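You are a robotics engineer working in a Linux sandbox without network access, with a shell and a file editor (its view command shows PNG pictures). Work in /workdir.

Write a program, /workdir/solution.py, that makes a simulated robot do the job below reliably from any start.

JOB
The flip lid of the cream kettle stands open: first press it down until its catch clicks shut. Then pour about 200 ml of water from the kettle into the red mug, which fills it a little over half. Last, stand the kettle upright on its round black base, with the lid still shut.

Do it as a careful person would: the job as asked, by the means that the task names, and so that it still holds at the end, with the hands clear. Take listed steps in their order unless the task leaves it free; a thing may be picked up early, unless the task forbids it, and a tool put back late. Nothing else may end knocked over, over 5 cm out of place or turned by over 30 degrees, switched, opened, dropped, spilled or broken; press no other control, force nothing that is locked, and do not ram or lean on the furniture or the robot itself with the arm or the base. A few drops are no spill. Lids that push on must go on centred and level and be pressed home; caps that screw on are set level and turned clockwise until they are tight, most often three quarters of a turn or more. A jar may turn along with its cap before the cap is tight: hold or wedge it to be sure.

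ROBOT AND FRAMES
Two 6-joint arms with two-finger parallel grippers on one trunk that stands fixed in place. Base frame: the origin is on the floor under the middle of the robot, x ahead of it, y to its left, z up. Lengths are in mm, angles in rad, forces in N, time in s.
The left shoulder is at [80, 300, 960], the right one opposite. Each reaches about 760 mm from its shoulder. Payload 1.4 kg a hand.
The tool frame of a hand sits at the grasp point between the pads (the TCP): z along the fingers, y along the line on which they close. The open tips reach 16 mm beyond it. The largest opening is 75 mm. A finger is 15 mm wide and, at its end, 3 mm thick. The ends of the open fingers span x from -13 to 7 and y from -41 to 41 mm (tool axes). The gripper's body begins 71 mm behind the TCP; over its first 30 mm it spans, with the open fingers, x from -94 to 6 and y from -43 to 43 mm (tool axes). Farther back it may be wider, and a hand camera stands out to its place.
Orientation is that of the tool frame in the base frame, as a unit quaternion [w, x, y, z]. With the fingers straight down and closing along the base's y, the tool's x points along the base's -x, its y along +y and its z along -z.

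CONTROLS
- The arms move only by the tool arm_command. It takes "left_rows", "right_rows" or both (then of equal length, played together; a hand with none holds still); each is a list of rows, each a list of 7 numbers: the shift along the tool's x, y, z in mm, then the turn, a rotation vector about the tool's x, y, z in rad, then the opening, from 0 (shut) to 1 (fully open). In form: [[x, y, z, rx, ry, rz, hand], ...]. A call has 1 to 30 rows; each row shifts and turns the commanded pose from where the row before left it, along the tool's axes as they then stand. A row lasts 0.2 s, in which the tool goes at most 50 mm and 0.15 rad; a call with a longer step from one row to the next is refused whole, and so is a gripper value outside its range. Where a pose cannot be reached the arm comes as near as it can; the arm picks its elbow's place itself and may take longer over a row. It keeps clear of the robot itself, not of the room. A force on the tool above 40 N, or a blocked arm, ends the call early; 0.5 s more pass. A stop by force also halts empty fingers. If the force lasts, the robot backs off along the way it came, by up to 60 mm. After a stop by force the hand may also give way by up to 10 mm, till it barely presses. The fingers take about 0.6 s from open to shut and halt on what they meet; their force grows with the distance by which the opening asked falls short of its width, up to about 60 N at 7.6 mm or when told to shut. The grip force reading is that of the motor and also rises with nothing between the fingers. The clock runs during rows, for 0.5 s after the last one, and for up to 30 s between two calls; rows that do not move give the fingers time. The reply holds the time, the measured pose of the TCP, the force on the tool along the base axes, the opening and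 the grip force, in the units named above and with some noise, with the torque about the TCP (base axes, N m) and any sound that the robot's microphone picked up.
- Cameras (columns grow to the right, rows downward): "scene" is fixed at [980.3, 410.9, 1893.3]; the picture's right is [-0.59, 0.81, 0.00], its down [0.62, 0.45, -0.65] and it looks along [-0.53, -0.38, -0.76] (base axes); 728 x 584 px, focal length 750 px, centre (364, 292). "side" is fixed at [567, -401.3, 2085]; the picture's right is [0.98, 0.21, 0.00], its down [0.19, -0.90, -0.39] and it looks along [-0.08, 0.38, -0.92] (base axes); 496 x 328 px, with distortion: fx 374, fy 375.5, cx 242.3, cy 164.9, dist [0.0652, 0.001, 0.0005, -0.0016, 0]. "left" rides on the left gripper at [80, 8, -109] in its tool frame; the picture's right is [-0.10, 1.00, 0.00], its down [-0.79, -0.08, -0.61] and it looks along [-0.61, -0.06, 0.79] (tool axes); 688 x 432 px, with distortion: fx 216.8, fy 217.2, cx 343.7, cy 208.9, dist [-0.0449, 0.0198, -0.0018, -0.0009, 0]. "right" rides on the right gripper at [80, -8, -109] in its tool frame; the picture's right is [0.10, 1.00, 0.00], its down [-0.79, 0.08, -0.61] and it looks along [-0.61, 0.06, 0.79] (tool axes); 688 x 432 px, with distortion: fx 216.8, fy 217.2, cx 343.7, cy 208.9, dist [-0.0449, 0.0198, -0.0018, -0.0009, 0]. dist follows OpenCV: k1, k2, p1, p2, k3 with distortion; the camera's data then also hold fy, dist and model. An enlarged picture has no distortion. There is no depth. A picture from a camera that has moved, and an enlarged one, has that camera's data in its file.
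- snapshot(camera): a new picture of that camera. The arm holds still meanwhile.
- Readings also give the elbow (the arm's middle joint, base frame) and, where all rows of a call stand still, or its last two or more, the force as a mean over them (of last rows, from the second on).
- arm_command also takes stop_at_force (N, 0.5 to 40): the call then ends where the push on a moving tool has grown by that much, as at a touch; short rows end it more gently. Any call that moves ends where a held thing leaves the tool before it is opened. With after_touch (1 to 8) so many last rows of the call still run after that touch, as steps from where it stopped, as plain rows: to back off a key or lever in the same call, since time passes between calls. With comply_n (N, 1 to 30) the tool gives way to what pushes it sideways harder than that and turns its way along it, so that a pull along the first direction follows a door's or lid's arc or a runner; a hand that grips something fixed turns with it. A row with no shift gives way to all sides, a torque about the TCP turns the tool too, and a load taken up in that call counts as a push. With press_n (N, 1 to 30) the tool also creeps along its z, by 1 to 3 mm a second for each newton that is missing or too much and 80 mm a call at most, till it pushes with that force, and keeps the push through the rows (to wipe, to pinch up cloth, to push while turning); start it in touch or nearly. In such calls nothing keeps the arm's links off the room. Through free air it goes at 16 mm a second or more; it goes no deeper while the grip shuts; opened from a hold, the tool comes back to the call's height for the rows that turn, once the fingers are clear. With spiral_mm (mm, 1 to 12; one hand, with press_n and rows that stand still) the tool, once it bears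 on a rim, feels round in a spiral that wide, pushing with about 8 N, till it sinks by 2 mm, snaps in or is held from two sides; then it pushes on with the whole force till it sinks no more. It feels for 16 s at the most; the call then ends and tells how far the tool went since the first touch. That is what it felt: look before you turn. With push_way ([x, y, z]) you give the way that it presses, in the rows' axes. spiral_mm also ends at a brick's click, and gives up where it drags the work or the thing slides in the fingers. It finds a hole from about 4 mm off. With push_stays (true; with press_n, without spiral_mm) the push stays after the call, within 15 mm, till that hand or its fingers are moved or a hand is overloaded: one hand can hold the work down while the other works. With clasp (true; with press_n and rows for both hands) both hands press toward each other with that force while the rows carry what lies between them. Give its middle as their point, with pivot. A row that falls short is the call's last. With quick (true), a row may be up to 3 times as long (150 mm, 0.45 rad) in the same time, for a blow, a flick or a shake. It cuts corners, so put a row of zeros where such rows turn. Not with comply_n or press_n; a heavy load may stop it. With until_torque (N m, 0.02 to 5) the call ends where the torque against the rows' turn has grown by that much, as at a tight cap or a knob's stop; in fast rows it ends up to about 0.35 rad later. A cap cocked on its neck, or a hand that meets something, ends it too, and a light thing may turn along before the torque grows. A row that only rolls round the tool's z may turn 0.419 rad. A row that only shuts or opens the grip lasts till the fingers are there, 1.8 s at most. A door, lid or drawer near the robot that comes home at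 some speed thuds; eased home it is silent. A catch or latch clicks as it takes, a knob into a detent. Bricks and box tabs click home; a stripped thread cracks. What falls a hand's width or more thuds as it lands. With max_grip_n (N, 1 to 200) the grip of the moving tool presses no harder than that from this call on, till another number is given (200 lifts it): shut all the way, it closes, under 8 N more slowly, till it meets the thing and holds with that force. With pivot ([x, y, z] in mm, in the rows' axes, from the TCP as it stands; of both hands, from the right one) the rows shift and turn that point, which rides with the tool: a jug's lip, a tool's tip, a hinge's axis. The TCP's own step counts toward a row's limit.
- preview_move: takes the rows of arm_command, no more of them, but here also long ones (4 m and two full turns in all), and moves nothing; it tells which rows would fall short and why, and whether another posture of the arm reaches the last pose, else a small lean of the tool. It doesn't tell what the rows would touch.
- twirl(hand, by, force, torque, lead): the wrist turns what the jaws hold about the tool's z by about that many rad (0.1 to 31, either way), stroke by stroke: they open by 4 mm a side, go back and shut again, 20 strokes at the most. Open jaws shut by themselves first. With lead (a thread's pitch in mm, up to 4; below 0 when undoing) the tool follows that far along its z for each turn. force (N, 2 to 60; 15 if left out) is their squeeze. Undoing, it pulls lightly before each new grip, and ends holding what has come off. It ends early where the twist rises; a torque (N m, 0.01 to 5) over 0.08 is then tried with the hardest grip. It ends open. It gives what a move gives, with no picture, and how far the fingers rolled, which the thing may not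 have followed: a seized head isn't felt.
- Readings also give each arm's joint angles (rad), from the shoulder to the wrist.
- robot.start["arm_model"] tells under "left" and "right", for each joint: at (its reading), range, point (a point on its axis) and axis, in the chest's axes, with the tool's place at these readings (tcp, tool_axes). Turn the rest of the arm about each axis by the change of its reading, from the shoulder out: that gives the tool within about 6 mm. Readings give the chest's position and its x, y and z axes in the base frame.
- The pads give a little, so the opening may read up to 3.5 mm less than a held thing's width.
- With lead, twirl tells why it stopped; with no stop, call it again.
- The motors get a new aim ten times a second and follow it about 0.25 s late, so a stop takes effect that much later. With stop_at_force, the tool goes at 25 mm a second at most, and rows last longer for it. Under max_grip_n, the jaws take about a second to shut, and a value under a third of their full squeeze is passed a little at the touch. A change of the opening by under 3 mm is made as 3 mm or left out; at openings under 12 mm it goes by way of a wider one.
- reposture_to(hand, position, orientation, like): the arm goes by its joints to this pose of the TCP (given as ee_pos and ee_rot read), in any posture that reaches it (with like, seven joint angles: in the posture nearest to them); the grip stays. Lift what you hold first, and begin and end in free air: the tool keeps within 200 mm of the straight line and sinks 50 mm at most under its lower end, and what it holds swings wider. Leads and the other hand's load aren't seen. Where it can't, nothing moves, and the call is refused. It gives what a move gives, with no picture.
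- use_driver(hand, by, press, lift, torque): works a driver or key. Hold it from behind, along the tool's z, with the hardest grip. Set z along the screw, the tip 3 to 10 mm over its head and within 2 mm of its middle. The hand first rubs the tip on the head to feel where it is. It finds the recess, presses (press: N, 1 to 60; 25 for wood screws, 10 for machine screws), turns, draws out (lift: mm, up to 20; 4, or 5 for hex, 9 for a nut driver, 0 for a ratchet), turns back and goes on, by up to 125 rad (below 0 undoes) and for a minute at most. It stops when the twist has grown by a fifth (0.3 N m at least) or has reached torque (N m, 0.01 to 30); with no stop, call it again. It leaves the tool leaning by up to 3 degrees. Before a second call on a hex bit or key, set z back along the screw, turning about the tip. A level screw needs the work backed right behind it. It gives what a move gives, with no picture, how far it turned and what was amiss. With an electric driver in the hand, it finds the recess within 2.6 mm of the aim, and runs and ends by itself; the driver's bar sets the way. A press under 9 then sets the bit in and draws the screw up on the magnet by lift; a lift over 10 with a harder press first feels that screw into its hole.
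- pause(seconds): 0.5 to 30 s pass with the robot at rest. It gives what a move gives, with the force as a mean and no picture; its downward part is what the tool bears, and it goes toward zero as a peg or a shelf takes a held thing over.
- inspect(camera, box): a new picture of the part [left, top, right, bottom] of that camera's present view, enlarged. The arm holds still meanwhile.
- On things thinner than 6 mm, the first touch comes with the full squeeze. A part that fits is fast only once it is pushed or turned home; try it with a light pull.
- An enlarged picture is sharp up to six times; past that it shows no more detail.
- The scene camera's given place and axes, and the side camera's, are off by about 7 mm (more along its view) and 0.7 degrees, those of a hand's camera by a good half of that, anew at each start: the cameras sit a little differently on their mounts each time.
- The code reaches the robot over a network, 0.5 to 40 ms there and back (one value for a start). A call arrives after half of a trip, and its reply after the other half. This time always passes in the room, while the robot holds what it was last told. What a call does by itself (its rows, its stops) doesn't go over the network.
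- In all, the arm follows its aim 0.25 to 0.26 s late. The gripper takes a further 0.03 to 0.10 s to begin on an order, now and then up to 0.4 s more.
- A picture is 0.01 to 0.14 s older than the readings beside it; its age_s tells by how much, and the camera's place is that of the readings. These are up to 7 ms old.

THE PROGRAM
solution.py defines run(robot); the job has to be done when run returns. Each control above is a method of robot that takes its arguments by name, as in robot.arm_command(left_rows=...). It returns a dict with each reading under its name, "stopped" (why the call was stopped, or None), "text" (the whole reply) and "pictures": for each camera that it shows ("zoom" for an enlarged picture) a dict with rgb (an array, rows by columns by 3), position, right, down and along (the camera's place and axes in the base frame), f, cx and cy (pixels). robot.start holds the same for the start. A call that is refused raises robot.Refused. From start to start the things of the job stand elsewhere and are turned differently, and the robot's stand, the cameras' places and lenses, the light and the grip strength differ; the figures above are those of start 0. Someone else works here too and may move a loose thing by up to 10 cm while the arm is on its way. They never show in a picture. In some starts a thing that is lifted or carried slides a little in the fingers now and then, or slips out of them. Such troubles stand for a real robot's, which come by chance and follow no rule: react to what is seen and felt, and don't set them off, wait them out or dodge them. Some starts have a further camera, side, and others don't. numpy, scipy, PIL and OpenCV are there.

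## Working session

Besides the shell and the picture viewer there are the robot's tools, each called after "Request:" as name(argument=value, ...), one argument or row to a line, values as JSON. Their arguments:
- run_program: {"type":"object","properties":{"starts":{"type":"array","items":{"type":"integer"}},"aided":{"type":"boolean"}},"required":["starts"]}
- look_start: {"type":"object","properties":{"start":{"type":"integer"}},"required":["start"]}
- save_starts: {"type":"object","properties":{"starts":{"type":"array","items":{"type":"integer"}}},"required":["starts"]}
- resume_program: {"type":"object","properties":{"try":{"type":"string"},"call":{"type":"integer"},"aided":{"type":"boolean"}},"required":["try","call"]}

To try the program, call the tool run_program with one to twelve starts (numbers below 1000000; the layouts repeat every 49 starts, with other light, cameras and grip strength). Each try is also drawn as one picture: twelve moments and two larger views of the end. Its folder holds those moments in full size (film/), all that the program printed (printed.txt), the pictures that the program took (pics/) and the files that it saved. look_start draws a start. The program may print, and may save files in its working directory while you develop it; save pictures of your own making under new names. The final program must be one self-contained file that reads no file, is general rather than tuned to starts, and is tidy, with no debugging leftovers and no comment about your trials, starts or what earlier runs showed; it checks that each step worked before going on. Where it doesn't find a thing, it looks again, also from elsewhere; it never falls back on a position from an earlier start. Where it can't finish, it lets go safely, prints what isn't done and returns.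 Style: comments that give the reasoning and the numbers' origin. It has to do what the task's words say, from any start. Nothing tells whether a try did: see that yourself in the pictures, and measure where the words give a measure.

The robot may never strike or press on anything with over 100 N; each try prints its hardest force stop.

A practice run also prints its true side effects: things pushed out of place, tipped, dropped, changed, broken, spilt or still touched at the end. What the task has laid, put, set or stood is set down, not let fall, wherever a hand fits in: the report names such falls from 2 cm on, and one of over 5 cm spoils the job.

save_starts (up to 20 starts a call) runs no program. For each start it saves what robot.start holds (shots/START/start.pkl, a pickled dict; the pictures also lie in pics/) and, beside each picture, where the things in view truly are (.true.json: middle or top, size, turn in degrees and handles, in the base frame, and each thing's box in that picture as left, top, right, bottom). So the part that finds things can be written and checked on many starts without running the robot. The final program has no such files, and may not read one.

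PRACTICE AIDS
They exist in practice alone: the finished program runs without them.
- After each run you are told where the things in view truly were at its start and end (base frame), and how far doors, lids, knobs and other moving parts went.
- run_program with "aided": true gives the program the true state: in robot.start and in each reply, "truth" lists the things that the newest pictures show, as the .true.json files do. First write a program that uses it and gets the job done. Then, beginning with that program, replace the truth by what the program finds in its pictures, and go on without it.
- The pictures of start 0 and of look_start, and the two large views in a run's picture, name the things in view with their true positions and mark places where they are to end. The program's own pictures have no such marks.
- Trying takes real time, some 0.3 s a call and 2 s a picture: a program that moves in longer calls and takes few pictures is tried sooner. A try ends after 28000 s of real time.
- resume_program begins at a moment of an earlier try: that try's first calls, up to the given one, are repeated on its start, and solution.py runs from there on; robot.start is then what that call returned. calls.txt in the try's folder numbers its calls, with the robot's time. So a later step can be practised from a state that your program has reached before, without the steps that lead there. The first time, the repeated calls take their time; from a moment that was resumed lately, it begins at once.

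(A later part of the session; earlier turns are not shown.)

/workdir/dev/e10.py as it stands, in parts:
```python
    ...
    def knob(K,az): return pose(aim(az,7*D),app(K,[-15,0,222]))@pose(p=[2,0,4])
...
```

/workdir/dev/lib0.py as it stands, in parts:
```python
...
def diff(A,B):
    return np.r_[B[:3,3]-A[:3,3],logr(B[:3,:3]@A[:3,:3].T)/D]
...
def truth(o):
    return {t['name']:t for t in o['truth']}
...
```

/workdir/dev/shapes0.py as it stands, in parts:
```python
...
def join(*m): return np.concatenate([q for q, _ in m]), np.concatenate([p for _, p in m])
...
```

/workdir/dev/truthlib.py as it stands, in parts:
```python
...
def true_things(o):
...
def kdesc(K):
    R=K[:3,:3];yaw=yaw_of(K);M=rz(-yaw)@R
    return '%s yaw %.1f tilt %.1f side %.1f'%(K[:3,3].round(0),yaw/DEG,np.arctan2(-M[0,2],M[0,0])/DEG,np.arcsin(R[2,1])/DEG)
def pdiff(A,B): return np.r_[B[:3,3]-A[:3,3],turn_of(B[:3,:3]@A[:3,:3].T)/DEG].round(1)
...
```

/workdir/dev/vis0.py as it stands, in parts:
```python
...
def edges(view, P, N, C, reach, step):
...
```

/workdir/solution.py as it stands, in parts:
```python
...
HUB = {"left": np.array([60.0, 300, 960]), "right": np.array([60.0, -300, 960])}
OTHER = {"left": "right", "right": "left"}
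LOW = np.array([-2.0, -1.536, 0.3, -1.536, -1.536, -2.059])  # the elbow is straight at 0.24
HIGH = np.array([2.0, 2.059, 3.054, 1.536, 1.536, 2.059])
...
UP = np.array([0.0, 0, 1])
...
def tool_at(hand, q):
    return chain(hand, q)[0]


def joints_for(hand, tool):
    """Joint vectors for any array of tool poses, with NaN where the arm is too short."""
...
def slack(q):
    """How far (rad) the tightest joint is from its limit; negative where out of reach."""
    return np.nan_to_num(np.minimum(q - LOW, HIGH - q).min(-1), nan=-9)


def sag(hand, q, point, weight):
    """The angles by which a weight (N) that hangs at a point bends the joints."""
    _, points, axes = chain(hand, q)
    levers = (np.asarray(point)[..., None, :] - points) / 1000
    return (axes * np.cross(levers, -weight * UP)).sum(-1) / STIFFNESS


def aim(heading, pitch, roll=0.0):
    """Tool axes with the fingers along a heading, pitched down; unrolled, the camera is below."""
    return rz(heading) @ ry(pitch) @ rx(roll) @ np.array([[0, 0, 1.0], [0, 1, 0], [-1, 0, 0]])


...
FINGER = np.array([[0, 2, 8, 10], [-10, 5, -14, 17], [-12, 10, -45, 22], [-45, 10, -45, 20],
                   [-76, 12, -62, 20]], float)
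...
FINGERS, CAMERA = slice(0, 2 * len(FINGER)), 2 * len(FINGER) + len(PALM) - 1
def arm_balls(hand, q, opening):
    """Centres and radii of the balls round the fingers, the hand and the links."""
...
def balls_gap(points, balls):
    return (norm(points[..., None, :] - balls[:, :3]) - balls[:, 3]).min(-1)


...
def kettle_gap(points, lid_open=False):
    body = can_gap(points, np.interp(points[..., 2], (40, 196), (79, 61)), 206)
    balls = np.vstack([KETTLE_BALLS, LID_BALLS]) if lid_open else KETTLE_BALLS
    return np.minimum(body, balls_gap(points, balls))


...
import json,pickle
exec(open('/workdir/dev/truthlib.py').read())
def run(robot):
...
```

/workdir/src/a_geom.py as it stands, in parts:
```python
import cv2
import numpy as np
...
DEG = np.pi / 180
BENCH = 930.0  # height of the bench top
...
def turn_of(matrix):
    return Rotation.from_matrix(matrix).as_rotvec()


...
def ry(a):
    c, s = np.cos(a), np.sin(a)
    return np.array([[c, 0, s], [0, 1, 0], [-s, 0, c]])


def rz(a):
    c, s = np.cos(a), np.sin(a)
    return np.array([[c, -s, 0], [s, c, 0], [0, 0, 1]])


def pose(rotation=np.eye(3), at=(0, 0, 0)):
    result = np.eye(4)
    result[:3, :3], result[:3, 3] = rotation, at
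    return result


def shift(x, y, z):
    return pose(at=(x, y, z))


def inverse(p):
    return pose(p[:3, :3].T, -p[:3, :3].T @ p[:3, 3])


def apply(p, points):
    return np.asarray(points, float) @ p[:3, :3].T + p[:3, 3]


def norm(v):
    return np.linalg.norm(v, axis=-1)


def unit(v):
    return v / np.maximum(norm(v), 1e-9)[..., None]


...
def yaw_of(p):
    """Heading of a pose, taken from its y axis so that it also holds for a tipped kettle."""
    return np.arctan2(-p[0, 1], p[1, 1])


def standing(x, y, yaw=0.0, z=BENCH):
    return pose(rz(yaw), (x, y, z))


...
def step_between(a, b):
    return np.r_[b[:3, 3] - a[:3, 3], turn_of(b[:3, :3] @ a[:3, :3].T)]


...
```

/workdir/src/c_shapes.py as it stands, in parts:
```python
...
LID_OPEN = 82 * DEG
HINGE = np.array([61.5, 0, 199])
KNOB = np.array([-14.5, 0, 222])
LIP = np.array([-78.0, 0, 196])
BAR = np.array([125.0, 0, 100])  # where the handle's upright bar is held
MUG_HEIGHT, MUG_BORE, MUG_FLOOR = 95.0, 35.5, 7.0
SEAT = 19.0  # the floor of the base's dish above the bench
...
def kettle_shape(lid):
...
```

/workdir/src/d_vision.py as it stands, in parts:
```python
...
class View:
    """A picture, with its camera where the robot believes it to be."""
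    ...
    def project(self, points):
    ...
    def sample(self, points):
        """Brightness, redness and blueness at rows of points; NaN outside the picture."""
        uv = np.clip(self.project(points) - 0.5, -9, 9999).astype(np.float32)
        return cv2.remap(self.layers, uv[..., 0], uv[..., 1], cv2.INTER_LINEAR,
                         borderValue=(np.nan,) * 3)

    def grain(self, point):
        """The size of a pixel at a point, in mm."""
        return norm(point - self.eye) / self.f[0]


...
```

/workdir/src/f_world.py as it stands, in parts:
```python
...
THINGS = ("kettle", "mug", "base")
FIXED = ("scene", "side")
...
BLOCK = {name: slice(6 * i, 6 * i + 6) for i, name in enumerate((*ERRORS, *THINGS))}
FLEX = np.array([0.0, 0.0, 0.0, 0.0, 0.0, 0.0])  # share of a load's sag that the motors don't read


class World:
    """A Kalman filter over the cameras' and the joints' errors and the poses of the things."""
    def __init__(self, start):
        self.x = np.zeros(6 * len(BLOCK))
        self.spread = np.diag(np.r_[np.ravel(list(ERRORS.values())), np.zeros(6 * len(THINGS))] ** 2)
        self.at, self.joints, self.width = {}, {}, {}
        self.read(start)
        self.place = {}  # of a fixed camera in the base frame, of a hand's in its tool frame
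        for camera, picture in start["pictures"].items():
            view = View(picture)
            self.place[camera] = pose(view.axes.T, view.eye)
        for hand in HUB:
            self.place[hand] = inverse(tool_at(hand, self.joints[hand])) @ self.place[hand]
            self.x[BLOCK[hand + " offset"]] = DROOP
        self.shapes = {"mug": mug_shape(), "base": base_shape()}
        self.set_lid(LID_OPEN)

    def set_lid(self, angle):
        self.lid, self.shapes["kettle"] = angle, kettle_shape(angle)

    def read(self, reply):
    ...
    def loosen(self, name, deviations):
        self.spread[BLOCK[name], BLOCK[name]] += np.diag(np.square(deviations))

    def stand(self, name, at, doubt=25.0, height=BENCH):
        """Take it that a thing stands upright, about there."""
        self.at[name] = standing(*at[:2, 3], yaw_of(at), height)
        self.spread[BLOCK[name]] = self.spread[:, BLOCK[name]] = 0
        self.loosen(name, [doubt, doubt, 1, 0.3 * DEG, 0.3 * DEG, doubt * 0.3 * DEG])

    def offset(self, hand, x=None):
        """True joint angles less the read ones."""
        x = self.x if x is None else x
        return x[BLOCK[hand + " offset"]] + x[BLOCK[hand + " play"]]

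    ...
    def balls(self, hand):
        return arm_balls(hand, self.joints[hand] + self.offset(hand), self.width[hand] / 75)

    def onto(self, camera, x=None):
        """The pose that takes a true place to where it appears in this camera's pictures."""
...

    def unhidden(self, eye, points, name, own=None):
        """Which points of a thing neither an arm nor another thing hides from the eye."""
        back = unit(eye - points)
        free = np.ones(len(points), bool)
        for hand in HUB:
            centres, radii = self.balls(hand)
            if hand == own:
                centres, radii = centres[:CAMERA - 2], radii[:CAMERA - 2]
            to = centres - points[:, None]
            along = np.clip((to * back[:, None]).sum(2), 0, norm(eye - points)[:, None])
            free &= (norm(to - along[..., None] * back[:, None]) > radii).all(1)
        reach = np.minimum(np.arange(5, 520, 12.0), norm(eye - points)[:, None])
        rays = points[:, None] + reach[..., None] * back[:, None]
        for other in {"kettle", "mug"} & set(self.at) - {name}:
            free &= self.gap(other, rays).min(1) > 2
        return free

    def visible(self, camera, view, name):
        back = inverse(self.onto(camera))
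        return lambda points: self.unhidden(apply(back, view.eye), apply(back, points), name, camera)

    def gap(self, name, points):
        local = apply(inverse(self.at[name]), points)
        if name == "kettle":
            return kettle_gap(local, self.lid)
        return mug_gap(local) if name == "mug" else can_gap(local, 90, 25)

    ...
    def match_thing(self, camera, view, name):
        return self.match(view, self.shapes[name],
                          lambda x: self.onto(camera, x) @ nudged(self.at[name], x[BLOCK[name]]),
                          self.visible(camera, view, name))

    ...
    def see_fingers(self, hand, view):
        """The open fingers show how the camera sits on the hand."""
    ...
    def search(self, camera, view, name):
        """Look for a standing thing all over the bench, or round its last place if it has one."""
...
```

View /workdir/v/a.png

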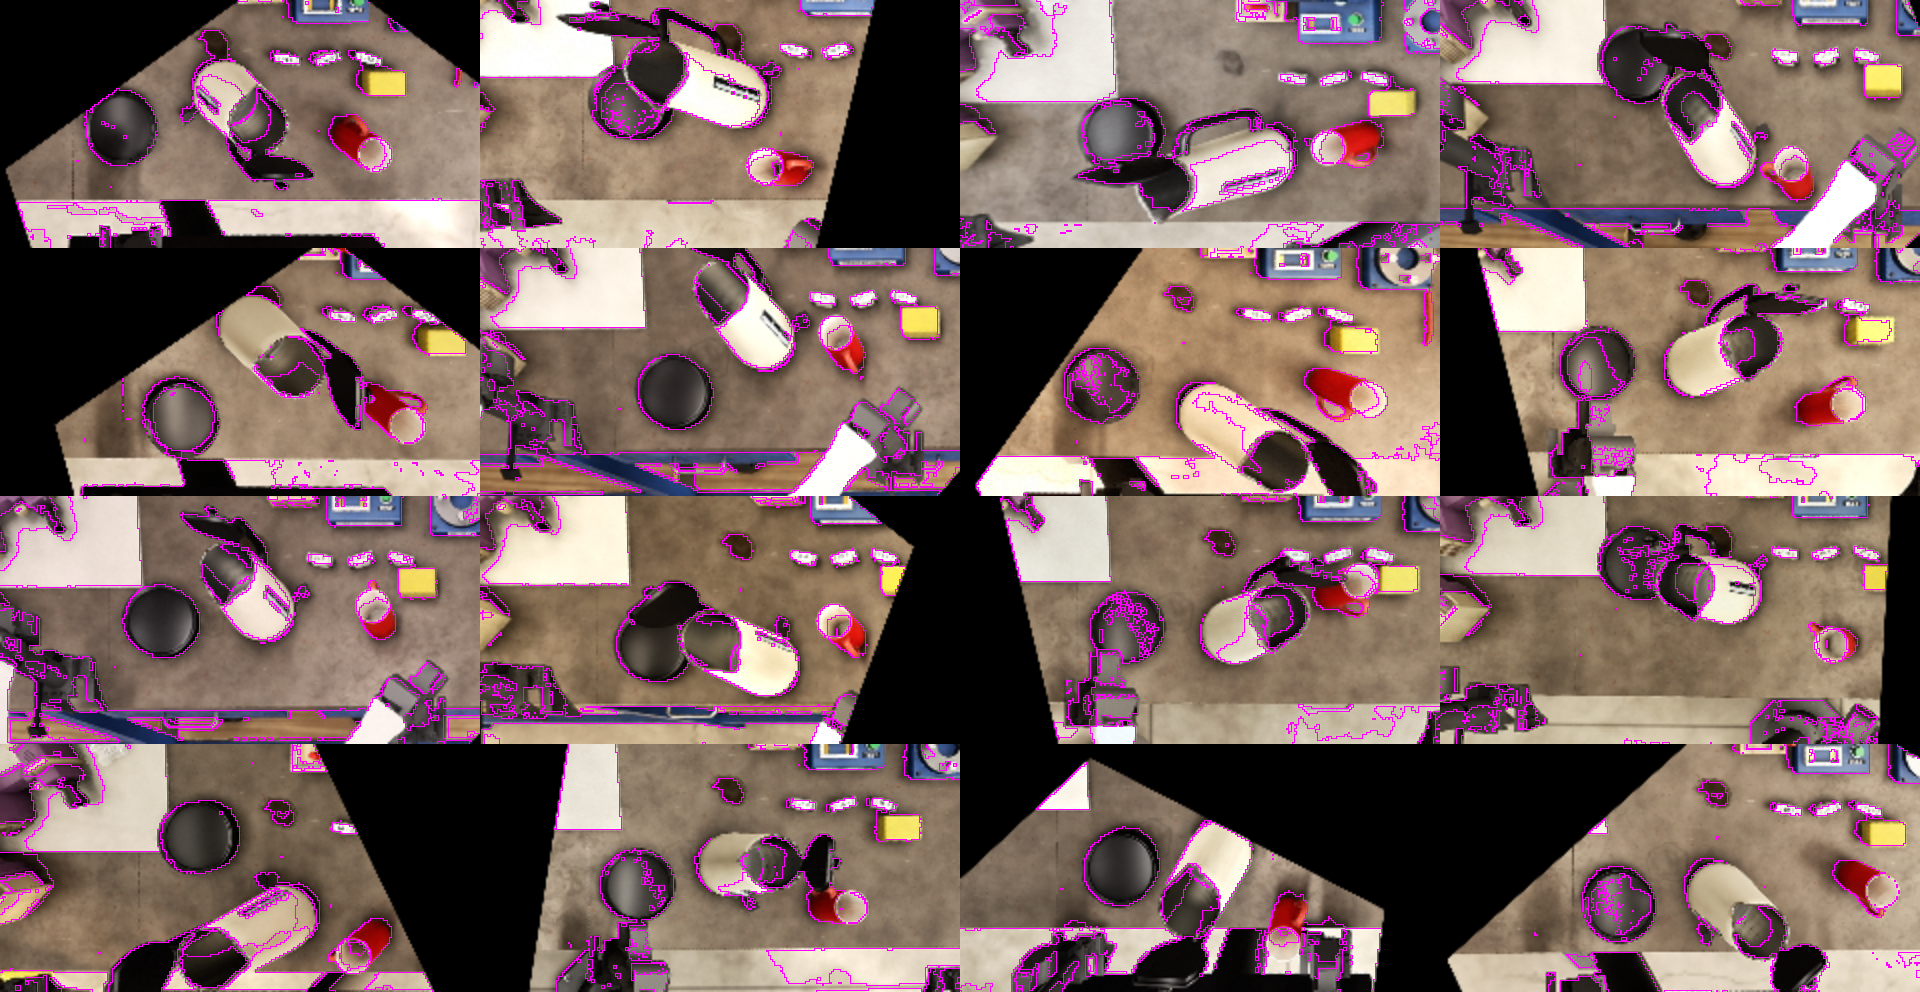

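```bash
cd /workdir && python - <<'E'
s=open('src/f_world.py').read()
s=s.replace("FLEX = np.array([0.0, 0.0, 0.0, 0.0, 0.0, 0.0])  # share of a load's sag that the motors don't read\n",
"CELLS = np.mgrid[240:901:10.0, -700:701:10.0, BENCH:BENCH + 1].T[0]  # the bench in 10 mm squares\n")
s=s.replace("""        self.set_lid(LID_OPEN)

""","""        self.set_lid(LID_OPEN)
        self.litter = np.full(CELLS.shape[:2], 0.5)  # 0 bare, 1 something lies there, 0.5 not seen

""",1)
s=s.replace("""        self.loosen(name, [doubt, doubt, 1, 0.3 * DEG, 0.3 * DEG, doubt * 0.3 * DEG])
""","""        turning = doubt * 0.3 * DEG * (name != "base")
        self.loosen(name, [doubt, doubt, 1, 0.3 * DEG, 0.3 * DEG, turning])
""")
s+='''
    def see_bench(self, camera, view):
        """Mark the squares whose colour isn't that of the bench round the things."""
        colour = view.sample(apply(self.onto(camera), CELLS))
        cells = CELLS.reshape(-1, 3)
        apart = np.min([self.gap(name, cells) for name in self.at], 0)
        shown = self.unhidden(view.eye, cells, None, 15) & (apart > 15)
        shown, apart = shown.reshape(self.litter.shape), apart.reshape(self.litter.shape)
        shown &= ~np.isnan(colour[..., 0])
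        if (shown & (apart < 100)).any():
            change = colour - np.median(colour[shown & (apart < 100)], 0)
            odd = (change > [0.5, 0.12, 0.17]) | (change < [-0.8, -0.12, -0.17])  # shadows pass
            self.litter[shown] = odd.any(2)[shown]
        self.litter[self.gap("kettle", CELLS) < 10] = 0

    def litter_near(self, points, radius):
        """The worst square within a radius of each point."""
        disc = cv2.getStructuringElement(cv2.MORPH_ELLIPSE, (2 * round(radius / 10) + 1,) * 2)
        worst = cv2.dilate(self.litter, disc)
        i = np.round((np.nan_to_num(points[..., :2]) - CELLS[0, 0, :2]) / 10).astype(int)
        i = i.clip(0, np.array(worst.shape[::-1]) - 1)
        return worst[i[..., 1], i[..., 0]]
'''
s=s.replace('''    def unhidden(self, eye, points, name, own=None):
        """Which points of a thing neither an arm nor another thing hides from the eye."""''','''    def unhidden(self, eye, points, name, margin=2):
        """Which points of a thing neither an arm nor another thing hides from the eye."""''')
s=s.replace("""            if hand == own:
                centres, radii = centres[:CAMERA - 2], radii[:CAMERA - 2]
""","""            if norm(centres[CAMERA] - eye) < 40:  # its own camera: only the gripper is in front
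                centres, radii = centres[:CAMERA - 2], radii[:CAMERA - 2]
""")
s=s.replace("> radii).all(1)","> radii + margin).all(1)").replace("rays).min(1) > 2","rays).min(1) > margin")
s=s.replace("apply(back, points), name, camera)","apply(back, points), name)")
open('src/f_world.py','w').write(s)
E
cat > src/g_motion.py <<'E'


# ---------------------------------------------------------------- moving the arms

class GiveUp(Exception):
    """The job can't go on; the message says why."""


PARKED = np.array([0, -0.5, 1.3, 1.0, 0, 0])  # drawn back, with the hand 380 mm over the bench
ROW = np.array([48, 0.145])  # mm and rad: just within what one row may do
MOST_ROWS = 30


def timed(hand, path, paces=1.0):
    """A path of joint vectors, closely spaced, and how many rows it takes to each of them."""
    path = np.asarray(path)
    fine = np.vstack([np.linspace(a, b, 12, endpoint=False) for a, b in zip(path, path[1:])]
                     + [path[-1]])
    tools = tool_at(hand, fine)
    turns = turn_of(np.swapaxes(tools[:-1, :3, :3], 1, 2) @ tools[1:, :3, :3])
    rows = (np.c_[norm(np.diff(tools[:, :3, 3], axis=0)), norm(turns)] / ROW).max(1)
    rows = rows / np.repeat(np.broadcast_to(paces, len(path) - 1), 12) + 1e-6
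    return fine, np.r_[0, np.cumsum(rows)]


class Arms:
    """Plans and plays moves. All joint vectors here are the motors' angles."""

    def __init__(self, robot, world):
        self.robot, self.world = robot, world
        self.command = dict(world.joints)
        self.opening = dict.fromkeys(HUB, 1.0)
        self.clicked = False
        self.chance = np.random.default_rng(1)

    def hear(self, reply):
        self.clicked |= "click" in reply["text"]
        return reply

    def pause(self, seconds):
        self.world.read(self.hear(self.robot.pause(seconds=seconds)))

    def play(self, hand, path, paces=1.0, opening=None):
        """Move the command along a path; False if the robot stopped or fell short."""
        if opening is not None:
            self.opening[hand] = opening
        fine, rows = timed(hand, [self.command[hand], *path], paces)
        marks = np.linspace(0, rows[-1], int(np.ceil(rows[-1])) + 1)
        tools = tool_at(hand, np.transpose([np.interp(marks, rows, q) for q in fine.T]))
        steps = [inverse(a) @ b for a, b in zip(tools, tools[1:])]
        rows = [[*map(float, np.r_[s[:3, 3], turn_of(s[:3, :3])]), self.opening[hand]] for s in steps]
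        for first in range(0, len(rows), MOST_ROWS):
            reply = self.robot.arm_command(**{hand + "_rows": rows[first:first + MOST_ROWS]})
            self.world.read(self.hear(reply))
            if reply["stopped"] or "reach" in reply["text"]:
                dbg("STOP", hand, reply["stopped"], reply["text"].split("\n")[-1], ((self.world.joints[hand] - fine[-1]) / DEG).round(1))  #D
                self.command[hand] = self.world.joints[hand]  # the robot now holds where it is
                return False
        self.command[hand] = fine[-1]
        return True

    def grip(self, hand, opening):
        return self.play(hand, [self.command[hand]], opening=opening)

    def reach(self, hand, tools):
        return joints_for(hand, tools) - self.world.offset(hand)

    def tool(self, hand, q):
        return tool_at(hand, q + self.world.offset(hand))

    def glide(self, hand, tools, pace=0.5, opening=None):
        """Through some poses of the tool, keeping what the command has gained on friction."""
        path = self.reach(hand, np.array(tools))
        if slack(path).min() < 0:
            return False
        return self.play(hand, path, pace, opening)

    def settle(self, hand, tool, within=2.5):
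        """Friction holds the joints up to two degrees off their command: aim beyond by as much."""
        goal = self.reach(hand, tool)
        for _ in range(4):
            miss = step_between(self.world.tool(hand), tool)
            if norm(miss[:3]) < within and norm(miss[3:]) < 1.5 * DEG:
                return True
            aimed = np.clip(self.command[hand] + goal - self.world.joints[hand], LOW, HIGH)
            if np.isnan(aimed).any() or not self.play(hand, [aimed], 0.5):
                return False
        return norm(step_between(self.world.tool(hand), tool)[:3]) < 3 * within

    def floor(self, points):
        """The height to keep above: 35 mm for small things, more away from the job's corner."""
        apart = np.min([norm(points[..., :2] - at[:2, 3]) for at in self.world.at.values()]
                       + [np.full(points.shape[:-1], 450)], 0)
        return BENCH + 35 + np.clip(np.minimum(apart - 280, points[..., 0] - 330), 0, None)

    def gaps(self, hand, q, opening, names=THINGS):
        """For each ball of the arm: its centre, its radius, and how far it is from the things
        named and from the other arm."""
        centres, radii = arm_balls(hand, q + self.world.offset(hand), opening)
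        other = np.column_stack(self.world.balls(OTHER[hand]))[::2]
        gaps = [self.world.gap(name, centres) for name in names if name in self.world.at]
        return centres, radii, np.min([balls_gap(centres, other) - 20, *gaps], 0) - radii

    def room(self, hand, q, opening, names=THINGS):
        """The least distance of the arm from anything."""
        centres, radii, gaps = self.gaps(hand, q, opening, names)
        above = (centres[..., 2] - self.floor(centres) - radii)[..., :-3]  # not the shoulder
        return np.nan_to_num(np.minimum(gaps.min(-1), above.min(-1) + 20), nan=-999)

    def go(self, hand, goal, opening=None):
        """Travel by the shortest of some random routes that keeps 30 mm from everything."""
        start, best = self.world.joints[hand], (-np.inf, None)
        wide = max(self.opening[hand], opening or 0)
        ends = self.room(hand, np.array([start, goal]), wide)
        t = np.linspace(0, 1, 13)[1:, None]
        for spread in (0, 0.15, 0.3, 0.3, 0.45, 0.45, 0.6, 0.6):
            count = 50 if spread else 1
            vias = start + np.sort(self.chance.random((count, 2, 1)), 1) * (goal - start)
            vias += (PARKED - vias) * self.chance.random((count, 2, 1)) * min(1, 3 * spread) * [0, 1, 1, 1, 0, 0]
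            vias = np.clip(vias + self.chance.normal(0, spread, vias.shape), LOW + 0.1, HIGH - 0.1)
            routes = np.concatenate([np.tile(start, (count, 1, 1)), vias, np.tile(goal, (count, 1, 1))], 1)
            q = (routes[:, :-1, None] + t * np.diff(routes, axis=1)[:, :, None]).reshape(count, -1, 6)
            gone = np.cumsum(norm(np.diff(q, axis=1, prepend=routes[:, :1])), 1)
            # Near an end that is itself closer than that, the distance only has to grow.
            need = np.minimum(ends[0] - 3 + 40 * gone, ends[1] - 3 + 40 * (gone[:, -1:] - gone))
            short = np.minimum((self.room(hand, q, wide) - np.minimum(need, 30)).min(1), 0)
            merit = short - gone[:, -1]
            if merit.max() > best[0]:
                best = merit.max(), routes[merit.argmax(), 1:], short[merit.argmax()]
            if best[2] == 0:
                break
        dbg("go", hand, "spread", spread, "short %.0f" % best[2], ends.round()) if spread > 0.15 else 0  #D
        return best[2] > -12 and self.play(hand, best[1], 0.8, opening)
E
cat > src/h_job.py <<'E'


# ---------------------------------------------------------------- the job
# The wrists are too soft to hold the kettle out in front of the fingers. So the handle's bar is
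# taken from the side, with one finger through the loop: the kettle then hangs beside the wrist,
# and rolling the hand pours. A "hold" is a hand and the side (+1 left) that the kettle is on.

HOLDS = [(hand, side) for hand in HUB for side in (1, -1)]
GAPE = 0.7  # 52 mm: the inner finger just passes between bar and body
FULL_WEIGHT = 12.0  # N, with water
MASS_CENTRE = np.array([4, 0, 76, 1.0])
YAWS = np.arange(72) * 5 * DEG


def on_handle(side, depth=24.0):
    """The tool in the kettle's frame. A 14 degree pitch keeps the camera 16 mm off the bench; at
    a depth of 24 mm the finger's sloping back meets the top of the loop and bears the weight."""
    return pose(aim(side * 90 * DEG, 14 * DEG), BAR) @ shift(0, 0, depth)


def on_knob(kettle, heading):
    return pose(aim(heading, 7 * DEG), apply(kettle, KNOB)) @ shift(2, 0, 4)


def raised(p, height):
    return shift(0, 0, height) @ p


def pouring(mug, yaw, tilt, higher=0.0):
    """The kettle with its lip over the mug, 6 mm short of the middle as the stream runs forward.

    Under 74 degrees the belly would meet the mug's handle, so the lip is held higher there."""
    height = MUG_HEIGHT + 28 + 2 * max(0, 74 - tilt / DEG) + higher
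    return pose(rz(yaw) @ ry(-tilt), mug[:3, 3] + rz(yaw) @ [6, 0, height]) @ shift(*-LIP)


class Job:
    def __init__(self, robot):
        self.robot, self.world = robot, World(robot.start)
        self.arms = Arms(robot, self.world)
        self.hold = None  # while the handle is gripped
        self.grip = None  # then the tool's pose in the kettle's frame
        self.aloft = False
        self.weight = FULL_WEIGHT
        self.hull = kettle_shape(0)[0].mean(1)[::9]

    # ------------------------------------------------------------ looking

    def snapshot(self, camera):
        return View(self.arms.hear(self.robot.snapshot(camera=camera))["pictures"][camera])

    def study(self, camera, view, names, known=()):
        """The things that a picture shows. One that isn't in its place any more is searched for."""
        world, seen = self.world, set()
        for name in names:
            found = world.see(camera, view, name) if name in world.at else False
            dbg.see(camera, name, found, world)  #D
            if found is False and name not in known:
                if name == "kettle" and self.hold:
                    world.loosen(name, np.repeat([20, 8 * DEG], 3))
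                    found = world.see(camera, view, name)
                else:
                    found = world.search(camera, view, name)
                dbg("searched", camera, name, found)  #D
            if found:
                seen.add(name)
        return seen

    def look(self, *hands, names=THINGS):
        """Look with a fixed camera, which tells whether something was moved, and then with the
        hands named, which tell where they are. Gives the things seen by the last camera."""
        seen = last = set()
        for camera in (*FIXED, *hands):
            if camera in self.world.place and (camera in HUB or seen != set(names)):
                view = self.snapshot(camera)
                last = self.study(camera, view, names, seen)
                seen = seen | last
                if camera == "scene" and len(last) == len(THINGS):
                    self.world.see_bench(camera, view)
        if self.hold and "kettle" in seen:
            self.grip = inverse(self.world.at["kettle"]) @ self.world.tool(self.hold[0])
        self.seen = seen
        return last

    def find_things(self):
        for camera in (*FIXED, *HUB):
            if camera in self.world.place:
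                view = View(self.robot.start["pictures"][camera])
                if camera in HUB:
                    self.world.see_fingers(camera, view)
                self.study(camera, view, THINGS, set(self.world.at))
        for hand in HUB:
            self.park(hand)
        self.find(THINGS)

    def find(self, names):
        """See these things afresh, if need be with the free hands from high above the bench."""
        self.look()
        missing = set(names) - self.seen
        for swing, hand in [(swing, hand) for swing in (0.6, 0.1, 1.0) for hand in HUB]:
            if missing and not (self.hold and self.hold[0] == hand):
                inward = -swing * np.sign(HUB[hand][1])
                self.arms.go(hand, np.array([inward, -0.2, 0.75, 1.25, 0, 0]))
                self.look(hand)
                missing -= self.seen
                self.park(hand)
        if missing:
            raise GiveUp("can't see the " + " or the ".join(sorted(missing)))

    def park(self, hand):
        """Draw an arm back, swung outward if it would hide a thing from the scene camera."""
        eye = self.world.place["scene"][:3, 3]
        sights = [np.linspace(eye, at[:3, 3] + 60 * UP, 40) for at in self.world.at.values()]
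        options = PARKED + np.outer([0, 0.5, 1.0, -0.4], [np.sign(HUB[hand][1]), 0, 0, 0, 0, 0])
        apart = [balls_gap(np.vstack([eye, *sights]), np.column_stack(arm_balls(hand, q, 1))).min()
                 for q in options]
        if not self.arms.go(hand, options[np.minimum(apart, 70).argmax()]):
            raise GiveUp(f"the {hand} arm can't draw back")

    def approach(self, hand, aimed, opening):
        """Travel to the tool pose aimed() and look from there; False if the kettle was moved."""
        before, q = self.world.at["kettle"], self.arms.reach(hand, aimed())
        if slack(q) < 0 or not self.arms.go(hand, q, opening):
            return False
        seen = "kettle" in self.look(hand)
        dbg.state("approach", self)  #D
        return seen and self.unmoved(before)

    def unmoved(self, before):
        step = step_between(before, self.world.at["kettle"])
        return norm(step[:3]) < 15 and norm(step[3:]) < 8 * DEG

    def touched(self):
        self.world.stand("kettle", self.world.at["kettle"], 8)

    # ------------------------------------------------------------ the lid

    def lid_path(self, hand, rotation, behind):
        """Tool poses that take the shut fingers round the hinge and down onto the knob.

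        They start behind the lid where the hand can get there. Otherwise they are laid on its
        top edge, 104 mm from the hinge, and draw it along. From 40 degrees it falls by itself."""
        first = 120 if behind else 88
        arc = [(first, 175), (first, 135)] + [(angle, 88) for angle in np.linspace(first, 25, 7)]
        points = [HINGE + r * np.array([-np.cos(a * DEG), 0, np.sin(a * DEG)]) for a, r in arc]
        tools = np.array([pose(rotation, p) @ shift(0, 0, 4)
                          for p in apply(self.world.at["kettle"], points)])
        tools[0] = tools[0] @ shift(0, 0, -50)
        return tools

    def lid_plans(self):
        kettle, plans = self.world.at["kettle"], []
        for hand, heading, pitch, roll in product(HUB, range(-100, 101, 10), (0, 12, 24, 36),
                                                  (-90, -60, 60, 90)):
            rotation = aim(heading * DEG, pitch * DEG, roll * DEG)
            behind = np.cos(heading * DEG - yaw_of(kettle)) < 0.35
            q = self.arms.reach(hand, self.lid_path(hand, rotation, behind))
            if slack(q).min() < 0.08:
                continue
            centres, radii, _ = self.arms.gaps(hand, q, 0)
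            local = apply(inverse(kettle), centres)
            before = kettle_gap(local[:3 if behind else 2], self.world.lid) - radii
            during = (kettle_gap(local[2:]) - radii)[:, 2:]
            during[:, :len(FINGER)] += 15  # these are meant to come down on the lid
            room = min(self.arms.room(hand, q, 0, ("mug", "base")).min(), before.min(), during.min())
            if room > 4:
                merit = min(slack(q).min(), 0.4) + min(room, 20) / 60 - abs(pitch - 12) / 150
                plans.append((merit + 0.3 * behind, hand, rotation, behind))
        return [plan[1:] for plan in sorted(plans, key=lambda plan: -plan[0])]

    def sweep_lid(self, hand, rotation, behind):
        arms = self.arms
        if not self.approach(hand, lambda: self.lid_path(hand, rotation, behind)[0], 0):
            return
        path = self.lid_path(hand, rotation, behind)
        if arms.glide(hand, path[1:2]) and arms.settle(hand, path[1], 4):
            arms.clicked = False
            if arms.glide(hand, path[2:], 0.3):
                # The wrist is a spring of about 0.17 N a millimetre: aiming deeper presses harder.
                for depth in (20, 35, 48):
                    arms.glide(hand, [raised(path[-1], -depth)], 0.3)
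                    arms.pause(0.5)
                    if arms.clicked:
                        break
            arms.glide(hand, [raised(path[-1], 45) @ shift(0, 0, -30)])
        self.touched()

    def see_lid(self, *cameras):
        """Set the lid to the angle whose outline lies best on the pictures' edges."""
        world, views = self.world, {camera: self.snapshot(camera) for camera in cameras}

        def merit(angle):
            world.set_lid(angle)
            results = [world.match_thing(camera, view, "kettle") for camera, view in views.items()]
            return sum(shown * quality for shown, quality, *_ in results) / max(
                sum(result[0] for result in results), 0.1)

        merits = {angle: merit(angle) for angle in (0.0, 55 * DEG, LID_OPEN)}
        dbg("lid", {round(k / DEG): round(v, 2) for k, v in merits.items()})  #D
        world.set_lid(max(merits, key=merits.get))

    def shut_lid(self):
        for attempt in range(5):
            plans = self.lid_plans()
            if not plans:
                self.take(HOLDS)
                self.set_down_for(self.pouring_holds())
                continue
            hand, rotation, behind = plans[min(len(plans) - 1, 3 * max(0, attempt - 1))]
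            dbg("lid plan", len(plans), hand, behind, rotation[:, 2].round(2), rotation[:, 0].round(2))  #D
            self.sweep_lid(hand, rotation, behind)
            self.see_lid("scene", hand)
            dbg.state("swept click=%s" % self.arms.clicked, self)  #D
            if self.world.lid == 0 and self.arms.clicked:
                return
            self.park(hand)
            self.find(["kettle"])
        raise GiveUp("the lid doesn't click shut")

    # ------------------------------------------------------------ turning the kettle where it stands

    def kettle_room(self, kettles, names=("mug", "base")):
        """For poses of the kettle: its distance from the other things."""
        points = self.hull @ np.swapaxes(kettles[..., :3, :3], -1, -2) + kettles[..., None, :3, 3]
        return np.min([self.world.gap(name, points).min(-1) for name in names], 0)

    def spin_plan(self, worth):
        """The turn by the knob that ends best, given the worth of each of YAWS."""
        kettle, best = self.world.at["kettle"], None
        for way in (1, -1):
            turns = way * YAWS[:28]
            spins = np.array([pose(rz(a), kettle[:3, 3]) @ shift(*-kettle[:3, 3]) for a in turns])
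            free = self.kettle_room(spins @ kettle)
            free = free > min(6, free[0] - 1)
            gain = np.interp(yaw_of(kettle) + turns, YAWS, worth, period=2 * np.pi)
            for hand, heading in product(HUB, np.arange(-120, 121, 5) * DEG):
                tools = spins @ on_knob(kettle, heading)
                q = self.arms.reach(hand, np.array([tools, raised(tools, 25) @ shift(0, 0, -60)]))
                ease = slack(q).min(0)
                if ease[0] < 0.06:
                    continue
                centres, radii, _ = self.arms.gaps(hand, q[:, 0], 0.8)
                near = (kettle_gap(apply(inverse(kettle), centres)) - radii)[:, FINGERS.stop:]
                clear = (self.arms.room(hand, q[0], 0.8, ("mug", "base")) > 12) & (near.min() > 8)
                ease = np.minimum.accumulate(np.where(clear & free, ease, 0))
                merit = np.where(ease > 0.06, gain - np.abs(turns) / 15 + np.minimum(ease, 0.25), -9)
                if gain[merit.argmax()] > gain[0] + 0.1 and (best is None or merit.max() > best[0]):
                    best = merit.max(), hand, heading, turns[merit.argmax()]
        return best and best[1:]

    def spin(self, hand, heading, angle):
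        """Pinch the shut lid's knob and turn the kettle about its own axis."""
        arms, world = self.arms, self.world

        def outside():
            return raised(on_knob(world.at["kettle"], heading), 25) @ shift(0, 0, -60)

        self.park_other(hand)
        if not (self.approach(hand, outside, 0.8) and arms.settle(hand, outside(), 4)):
            return
        kettle, tool = world.at["kettle"], on_knob(world.at["kettle"], heading)
        if arms.glide(hand, [raised(tool, 10) @ shift(0, 0, -15), tool]) and arms.settle(hand, tool):
            self.look(hand, names=["kettle"])
            if self.unmoved(kettle):
                kettle, tool = world.at["kettle"], on_knob(world.at["kettle"], heading)
                arms.settle(hand, tool)
                arms.grip(hand, 0)
                dbg.state("pinch w %.1f" % world.width[hand], self)  #D
                if 15 < world.width[hand] < 28:  # the knob is 23 mm wide
                    pinch = inverse(kettle) @ tool
                    kettles = [kettle @ pose(rz(a)) for a in np.linspace(0, angle, 12)]
                    arms.glide(hand, [k @ pinch for k in kettles], 0.45)
                    world.at["kettle"] = world.tool(hand) @ inverse(pinch)
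                    self.touched()
        arms.grip(hand, 0.8)
        arms.glide(hand, [raised(world.tool(hand), 25) @ shift(0, 0, -60)])
        self.look(hand)
        dbg.state("spun", self)  #D

    def park_other(self, hand):
        if norm((self.world.joints[OTHER[hand]] - PARKED)[1:]) > 0.2:
            self.park(OTHER[hand])

    # ------------------------------------------------------------ taking hold and letting go

    def loaded(self, hand, kettles, grip):
        """The joints that hold the kettle in these poses, and the commands that get them there."""
        q = self.arms.reach(hand, kettles @ grip)
        return q, q - sag(hand, q, (kettles @ MASS_CENTRE)[..., :3], self.weight)

    def hold_merits(self, hold, kettles, names=("mug", "base")):
        """For poses of the kettle: above 0 where this hold can be taken and lifted, 1 at best."""
        hand, side = hold
        q = self.arms.reach(hand, np.array([kettles @ on_handle(side, d) for d in (24, -45)]))
        lifted = self.loaded(hand, raised(kettles, 50), on_handle(side))
        merits = (slack(np.array([*q, *lifted])).min(0) - 0.04) / 0.25
        ok = merits > 0
        if ok.any():
            centres, radii, _ = self.arms.gaps(hand, q[:, ok], GAPE, ())
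            gaps = np.min([self.world.gap(name, centres) for name in names], 0) - radii
            links = np.einsum("kji,hkbj->hkbi", kettles[ok, :3, :3],
                              centres[:, :, CAMERA + 1:] - kettles[ok, None, :3, 3])
            room = np.minimum(gaps.min((0, 2)), kettle_gap(links).min((0, 2)) - 45)
            litter = self.world.litter_near(centres[:, :, CAMERA], 30).max(0)
            merits[ok] = np.minimum(merits[ok], (room - 4) / 25).clip(None, 1) * (1 - 0.8 * litter ** 2)
        return merits

    def grasp(self, hold):
        (hand, side), arms, world = hold, self.arms, self.world

        def at_depth(depth, height=0):
            return raised(world.at["kettle"] @ on_handle(side, depth), height)

        self.park_other(hand)
        if not self.approach(hand, lambda: at_depth(-65, 30), GAPE):
            return
        # The camera looks again just before the bar and once more with the bar between the fingers.
        for depth in (-35, 12):
            before = world.at["kettle"]
            there = arms.glide(hand, [at_depth(depth)]) and arms.settle(hand, at_depth(depth))
            if not (there and "kettle" in self.look(hand, names=["kettle"]) and self.unmoved(before)):
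                return self.back_out(hand)
        arms.settle(hand, at_depth(12))
        lead = arms.command[hand] - world.joints[hand]
        arms.play(hand, [arms.reach(hand, at_depth(28)) + lead], 0.2)
        arms.grip(hand, 0)
        self.hold, self.grip = hold, inverse(world.at["kettle"]) @ world.tool(hand)
        self.touched()
        seen = "kettle" in self.look(hand, names=["kettle"])
        bar = apply(inverse(self.grip), BAR)
        dbg.state("grasp w %.1f bar %s" % (world.width[hand], bar.round(1)), self)  #D
        # A shallow or high grip has too short a line of contact and would be pried open.
        if not (seen and 17 < world.width[hand] < 25 and 0.84 * -bar[2] - bar[0] > 13):
            self.let_go()

    def back_out(self, hand):
        tool = self.world.tool(hand)
        self.arms.glide(hand, [raised(tool, 4) @ shift(0, 0, -70), raised(tool, 30) @ shift(0, 0, -90)])

    def let_go(self):
        hand = self.hold[0]
        self.arms.play(hand, [self.world.joints[hand]], 0.3)  # so that the arm doesn't spring
        self.arms.grip(hand, GAPE)
        self.hold = None
        self.back_out(hand)
        self.world.loosen("kettle", [4, 4, 2, DEG, DEG, 3 * DEG])
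        self.look(hand)
        dbg.state("let go", self)  #D

    def take(self, wanted):
        """Get the kettle into one of these holds, turning it or handing it over as needed."""
        for _ in range(10):
            if self.hold in wanted:
                return
            if self.hold:
                self.set_down_for(wanted)
                continue
            self.find(["kettle"])
            kettle = self.world.at["kettle"]
            now, hold = max((self.hold_merits(hold, kettle[None])[0], hold) for hold in wanted)
            plan = None
            if now < 0.45 and self.world.lid == 0:
                around = np.array([standing(*kettle[:2, 3], yaw) for yaw in YAWS])
                merits = np.max([self.hold_merits(hold, around) for hold in wanted], 0)
                merits = np.min([np.roll(merits, i) for i in (-1, 0, 1)], 0).clip(0)  # turns lag
                if merits.max() > 0:
                    # A yaw that isn't good itself is worth more the nearer it is to a good one.
                    apart = np.abs(wrap(YAWS[:, None] - YAWS))
                    plan = self.spin_plan(np.where(merits > 0, merits - apart, -9).max(1))
            dbg("take", hold, "now %.2f" % now, plan and (plan[0], round(plan[1] / DEG), round(plan[2] / DEG)))  #D
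            if plan:
                self.spin(*plan)
                continue
            if now <= 0:
                now, hold = max((self.hold_merits(hold, kettle[None])[0], hold) for hold in HOLDS)
            if now <= 0:
                break
            self.grasp(hold)
        raise GiveUp("can't get hold of the kettle's handle")

    # ------------------------------------------------------------ carrying
    # The robot takes an arm that ends a call over 0.2 rad from its command for blocked and lets
    # it sink. The kettle bends the wrist by more than that in most postures, so a carry is one
    # call, and ends either set down or in a posture with a short lever.

    def rests(self, hand, kettles, grip):
        """For poses of the kettle: by how much (rad) a call may end there in the air."""
        q, command = self.loaded(hand, kettles, grip)
        bend = np.nan_to_num(np.abs(command - q).max(-1), nan=9)
        return np.minimum(np.minimum(slack(q), slack(command)) - 0.03, 3 * (0.175 - bend))

    def carry_plan(self, goal, land):
        """The commands of a carry and their paces, or None."""
        hand, arms, start = self.hold[0], self.arms, self.world.at["kettle"]
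        ends = np.array([raised(start, 20 if self.aloft else 45), raised(goal, 40 if land else 15)])
        t = np.linspace(0, 1, 13)
        q = np.linspace(*arms.reach(hand, ends @ self.grip), len(t))
        if np.isnan(q).any():
            return None
        for pull in (0, 60, 120):  # toward the shoulder, where the arm can lift higher
            kettles = arms.tool(hand, q) @ inverse(self.grip)
            inward = unit((HUB[hand] - kettles[:, :3, 3]) * [1, 1, 0])
            kettles[:, :3, 3] += pull * np.sin(np.pi * t)[:, None] * inward
            tries = np.array([raised(kettles, height) for height in range(0, 200, 10)])
            lowest = (tries[..., 2, :3] @ self.hull.T).min(-1) + tries[..., 2, 3]
            free = (self.kettle_room(tries) > 35) & (lowest > BENCH + 40)
            rise = 10.0 * free.argmax(0) + 999 * ~free.any(0)
            kettles[:, 2, 3] += (rise - 22 * np.abs(np.subtract.outer(t, t)) * 12).max(1)
            if land:
                kettles = np.concatenate([kettles, [raised(goal, 25), raised(goal, -4)]])
            else:
                kettles = np.concatenate([kettles, [goal]])
            joints, path = self.loaded(hand, kettles, self.grip)
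            room = arms.room(hand, joints[1:len(t) - 1], 0.3, ("mug", "base")).min()
            if min(slack(joints).min(), slack(path).min()) < 0.01 or room < 5:
                continue
            slow = [0.7] + [1.0] * (len(t) - 1) + ([0.7, 0.25, 0.8] if land else [0.4])
            if not self.aloft:  # first take up the weight
                path, slow = [self.loaded(hand, start, self.grip)[1], *path], [0.8, *slow]
            if land:  # and give it to what the kettle stands on
                path = [*path, arms.reach(hand, goal @ self.grip)]
            rows = timed(hand, [arms.command[hand], *path], slow)[1][-1]
            if rows < MOST_ROWS:
                return path, np.array(slow) * max(rows / (MOST_ROWS - 0.1), 0.5)
        return None

    def follow(self, doubt):
        """After a move with the kettle: expect it where the hand has taken it, and look."""
        world, hand = self.world, self.hold[0]
        world.at["kettle"] = world.tool(hand) @ inverse(self.grip)
        world.loosen("kettle", np.repeat([doubt, doubt * 0.3 * DEG], 3))
        world.loosen(hand + " play", np.array([0.2, 1, 1, 1, 0.6, 0.6]) * doubt * 0.08 * DEG)
        self.look(hand)

    def carry(self, goals, land):
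        """Take the kettle to the first of these poses that there is a way to."""
        hand = self.hold[0]
        for goal in goals:
            plan = self.carry_plan(goal, land)
            if plan:
                break
        else:
            raise GiveUp("there is no way to carry the kettle")
        done = self.arms.play(hand, *plan)
        self.aloft = not land
        self.arms.pause(0.5)
        dbg.load("carried", self, goal)  #D
        self.follow(10)
        dbg.state("carried", self, goal)  #D
        if not done or self.world.width[hand] < 15 or "kettle" not in self.seen:
            raise GiveUp("the kettle didn't stay in the hand")
        return goal

    def set_down_for(self, wanted):
        """Stand the kettle on a bare spot where one of the wanted holds can take it, and let go."""
        spots = CELLS[::2, ::2].reshape(-1, 3)
        spots = spots[self.world.litter_near(spots, 80) == 0]
        spots = np.vstack([spots[np.abs(spots[:, 1]) < 220], self.home[:3, 3]])
        kettles = np.array([standing(x, y, yaw) for x, y, _ in spots for yaw in YAWS[::2]])
        kettles = kettles[slack(self.arms.reach(self.hold[0], kettles @ self.grip)) > 0.1]
        kettles = kettles[self.kettle_room(kettles) > 25]
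        own = self.hold_merits(self.hold, kettles)
        then = np.max([self.hold_merits(hold, kettles) for hold in wanted], 0)
        # Where the next hold can't take it at once, the knob is best reached near the robot.
        merits = np.minimum(own, 0.8) + np.clip(then, 0, 0.8) - norm(kettles[:, :2, 3] - (450, 0)) / 1000
        order = [i for i in np.argsort(-merits) if own[i] > 0.1]
        dbg("set down", len(spots), len(kettles), own[order[0]].round(2), then[order[0]].round(2))  #D
        self.park_other(self.hold[0])
        self.carry(kettles[order[:60:4]], True)
        self.let_go()

    # ------------------------------------------------------------ pouring

    def pouring_holds(self):
        return [("right", 1) if self.world.at["mug"][1, 3] < 0 else ("left", -1)]

    def pour_yaws(self):
        """The ways to face the mug in which every tilt of the pour is a rest, best first."""
        yaws = np.arange(180) * 2 * DEG
        kettles = np.array([[pouring(self.world.at["mug"], yaw, tilt * DEG, higher) for yaw in yaws]
                            for tilt, higher in ((66, 25), (74, 0), (90, 0))])
        merits = self.rests(self.hold[0], kettles, self.grip).min(0)
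        merits[self.kettle_room(kettles[0], ["base"]) < 30] = -1
        dbg("pour", merits.max().round(3), yaws[merits.argmax()] / DEG)  #D
        return [yaws[i] for i in np.argsort(-merits)[:4] if merits[i] > -0.03]

    def steer(self, goal):
        """Correct the pose of the kettle in the air by what was last seen of it."""
        hand, arms = self.hold[0], self.arms
        now = self.world.at["kettle"]
        (q0, command0), (q1, command1) = (self.loaded(hand, k, self.grip) for k in (now, goal))
        if not arms.play(hand, [np.clip(arms.command[hand] + command1 - command0, LOW, HIGH)], 0.25):
            raise GiveUp("the arm stopped with the kettle in the air")

    def pour(self):
        self.take(self.pouring_holds())
        hand, world = self.hold[0], self.world
        self.look()
        yaw = yaw_of(self.carry([pouring(world.at["mug"], yaw, 65 * DEG, 25) for yaw in self.pour_yaws()], False))
        for tilt in (66, 69, 72, 74, 76, 78, 80, 82, 83, 68):
            goal = pouring(world.at["mug"], yaw, tilt * DEG)
            self.steer(goal)
            self.arms.pause(1)
            dbg.load("pour", self, goal)  #D
            self.follow(3)
            dbg.state("pour %d" % tilt, self, goal)  #D
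            dbg.zoom(self, "scene")  #D
        self.weight -= 2

    # ------------------------------------------------------------ onto the base

    def seats(self, yaws):
        base = self.world.at["base"]
        return np.array([standing(*base[:2, 3], yaw, BENCH + SEAT) for yaw in yaws])

    def put_on_base(self):
        world = self.world
        self.find(["base"])
        merits = {hold: self.hold_merits(hold, self.seats(YAWS), ["mug"]).max() for hold in HOLDS}
        dbg("base", {k: round(v, 2) for k, v in merits.items()})  #D
        self.take([hold for hold in HOLDS if merits[hold] > min(0.7, 0.9 * max(merits.values()))])
        hand = self.hold[0]
        self.park_other(hand)
        self.find(["base"])
        seats = self.seats(YAWS)
        merits = self.hold_merits(self.hold, seats, ["mug"])
        merits[self.kettle_room(seats, ["mug"]) < 15] = 0
        seat = self.carry([seats[i] for i in np.argsort(-merits)[:8] if merits[i] > 0], True)
        for _ in range(5):
            miss = (world.at["kettle"] - self.seats([0])[0])[:3, 3]
            dbg("seat", miss.round(1))  #D
            if norm(miss[:2]) < 4 and miss[2] < 3:
                break
            self.hop(self.seats([yaw_of(world.at["kettle"])])[0])
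        self.let_go()

    def hop(self, seat):
        hand, arms, now = self.hold[0], self.arms, self.world.at["kettle"]
        path = self.loaded(hand, np.array([now, raised(now, 18), raised(seat, 22), raised(seat, -4)]), self.grip)[1]
        arms.play(hand, [*path, arms.reach(hand, seat @ self.grip)], [0.5, 0.2, 0.1, 0.12, 0.5])
        self.follow(5)
        dbg.state("hop", self, seat)  #D

    def do(self):
        self.find_things()
        self.home = self.world.at["kettle"]
        dbg.state("found", self)  #D
        self.shut_lid()
        self.pour()
        self.put_on_base()
        for hand in HUB:
            self.park(hand)


def run(robot):
    robot = dbg.wrap(robot)  #D
    job = Job(robot)
    try:
        job.do()
    except GiveUp as reason:
        print("Not done:", reason)
E
sed -i 's/^import cv2$/from itertools import product\n\nimport cv2/' src/a_geom.py
sed -i 's/BAR = np.array(\[125.0, 0, 100\])/BAR = np.array([125.0, 0, 97])/' src/c_shapes.py
cat > dev/dbg.py <<'E'
import json,pickle,time as _time
exec(open('/workdir/dev/truthlib.py').read())
class _Wrap:
    def __init__(s,r): s.r=r;s.start=r.start;s.Refused=r.Refused;dbg.truth={};s.note(r.start)
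    def note(s,o):
        if 'clock' in o: dbg.clock=o['clock']
        if 'truth' in o:
            try: dbg.truth.update(true_things(o));dbg.raw=o['truth']
            except Exception as e: pass
        if 'heard' in o.get('text',''): dbg('heard:',o['text'].split('heard')[-1][:60].replace('\n',' '))
        return o
    def __getattr__(s,n):
        def f(**k):
            dbg.calls+=1;return s.note(getattr(s.r,n)(**k))
        return f
class _Dbg:
    clock=0;calls=0;truth={};LOG=[];quiet=False;f=None
    def wrap(s,r): s.LOG=[];s.f=open('dbg.txt','w');return _Wrap(r)
    def __call__(s,*a): print('%d %.0fs'%(s.calls,s.clock),*a,file=s.f,flush=True)
    def see(s,c,n,found,w):
        if found is False and n in w.at: s('  miss',c,n,np.array(w.last).round(2))
    def state(s,tag,job,goal=None):
        w=job.world;K=w.at['kettle'];o=kdesc(K)
        if 'kettle' in s.truth:
            o+=' err %s'%pdiff(s.truth['kettle'],K)
            if tag.startswith('pour') and 'mug' in s.truth: o+=' lip %s'%(apply(s.truth['kettle'],LIP)-s.truth['mug'][:3,3]-[0,0,95]).round()
        if goal is not None: o+=' off %s'%pdiff(goal,K)
        if job.hold: o+=' grip %s'%pdiff(on_handle(job.hold[1]),job.grip)
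        s(tag,o)
        s.LOG.append(dict(tag=tag,calls=s.calls,at=dict(w.at),truth=dict(s.truth),q=dict(w.joints),cmd=dict(job.arms.command),x=w.x.copy(),hold=job.hold,grip=job.grip,weight=job.weight,goal=goal,place=w.place));pickle.dump(s.LOG,open('log.pkl','wb'))
    def load(s,tag,job,goal):
        h=job.hold[0];w=job.world;q=w.joints[h];K=w.tool(h)@inverse(job.grip)
        s('   dq',((q-job.arms.command[h])/DEG).round(1),'model',(sag(h,q,(K@MASS_CENTRE)[:3],job.weight)/DEG).round(1),'q',(q/DEG).round())
    def zoom(s,job,cam):
        v=job.snapshot(cam) if cam in HUB else View(job.robot.start['pictures'][cam]);P=apply(job.world.onto(cam)@job.world.at['mug'],[0,0,80]);u=v.project(P);r=60/v.grain(P)
        job.robot.inspect(camera=cam,box=[int(x) for x in np.r_[np.clip(u-r,0,v.size-9),np.clip(u+r,9,v.size)]])
dbg=_Dbg()
E
cat > build.py <<'E'
import sys,glob,re
src=''.join(open(f).read() for f in sorted(glob.glob('/workdir/src/[a-z]_*.py')))
if 'final' in sys.argv:
    src=''.join(l for l in src.splitlines(True) if not l.rstrip().endswith('#D'))
else:
    src+='\n\n'+open('/workdir/dev/dbg.py').read()+''.join(open(f).read() for f in sys.argv[1:])
open('/workdir/solution.py','w').write(src);compile(src,'solution.py','exec');print(len(src.splitlines()),'lines')
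E
sed -i 's/^\(    fit.last = .*\)$/\1  #D/; s/^\(        self.last = shown.*\)$/\1  #D/' src/d_vision.py src/f_world.py
python build.py
```

```text
1448 lines
```

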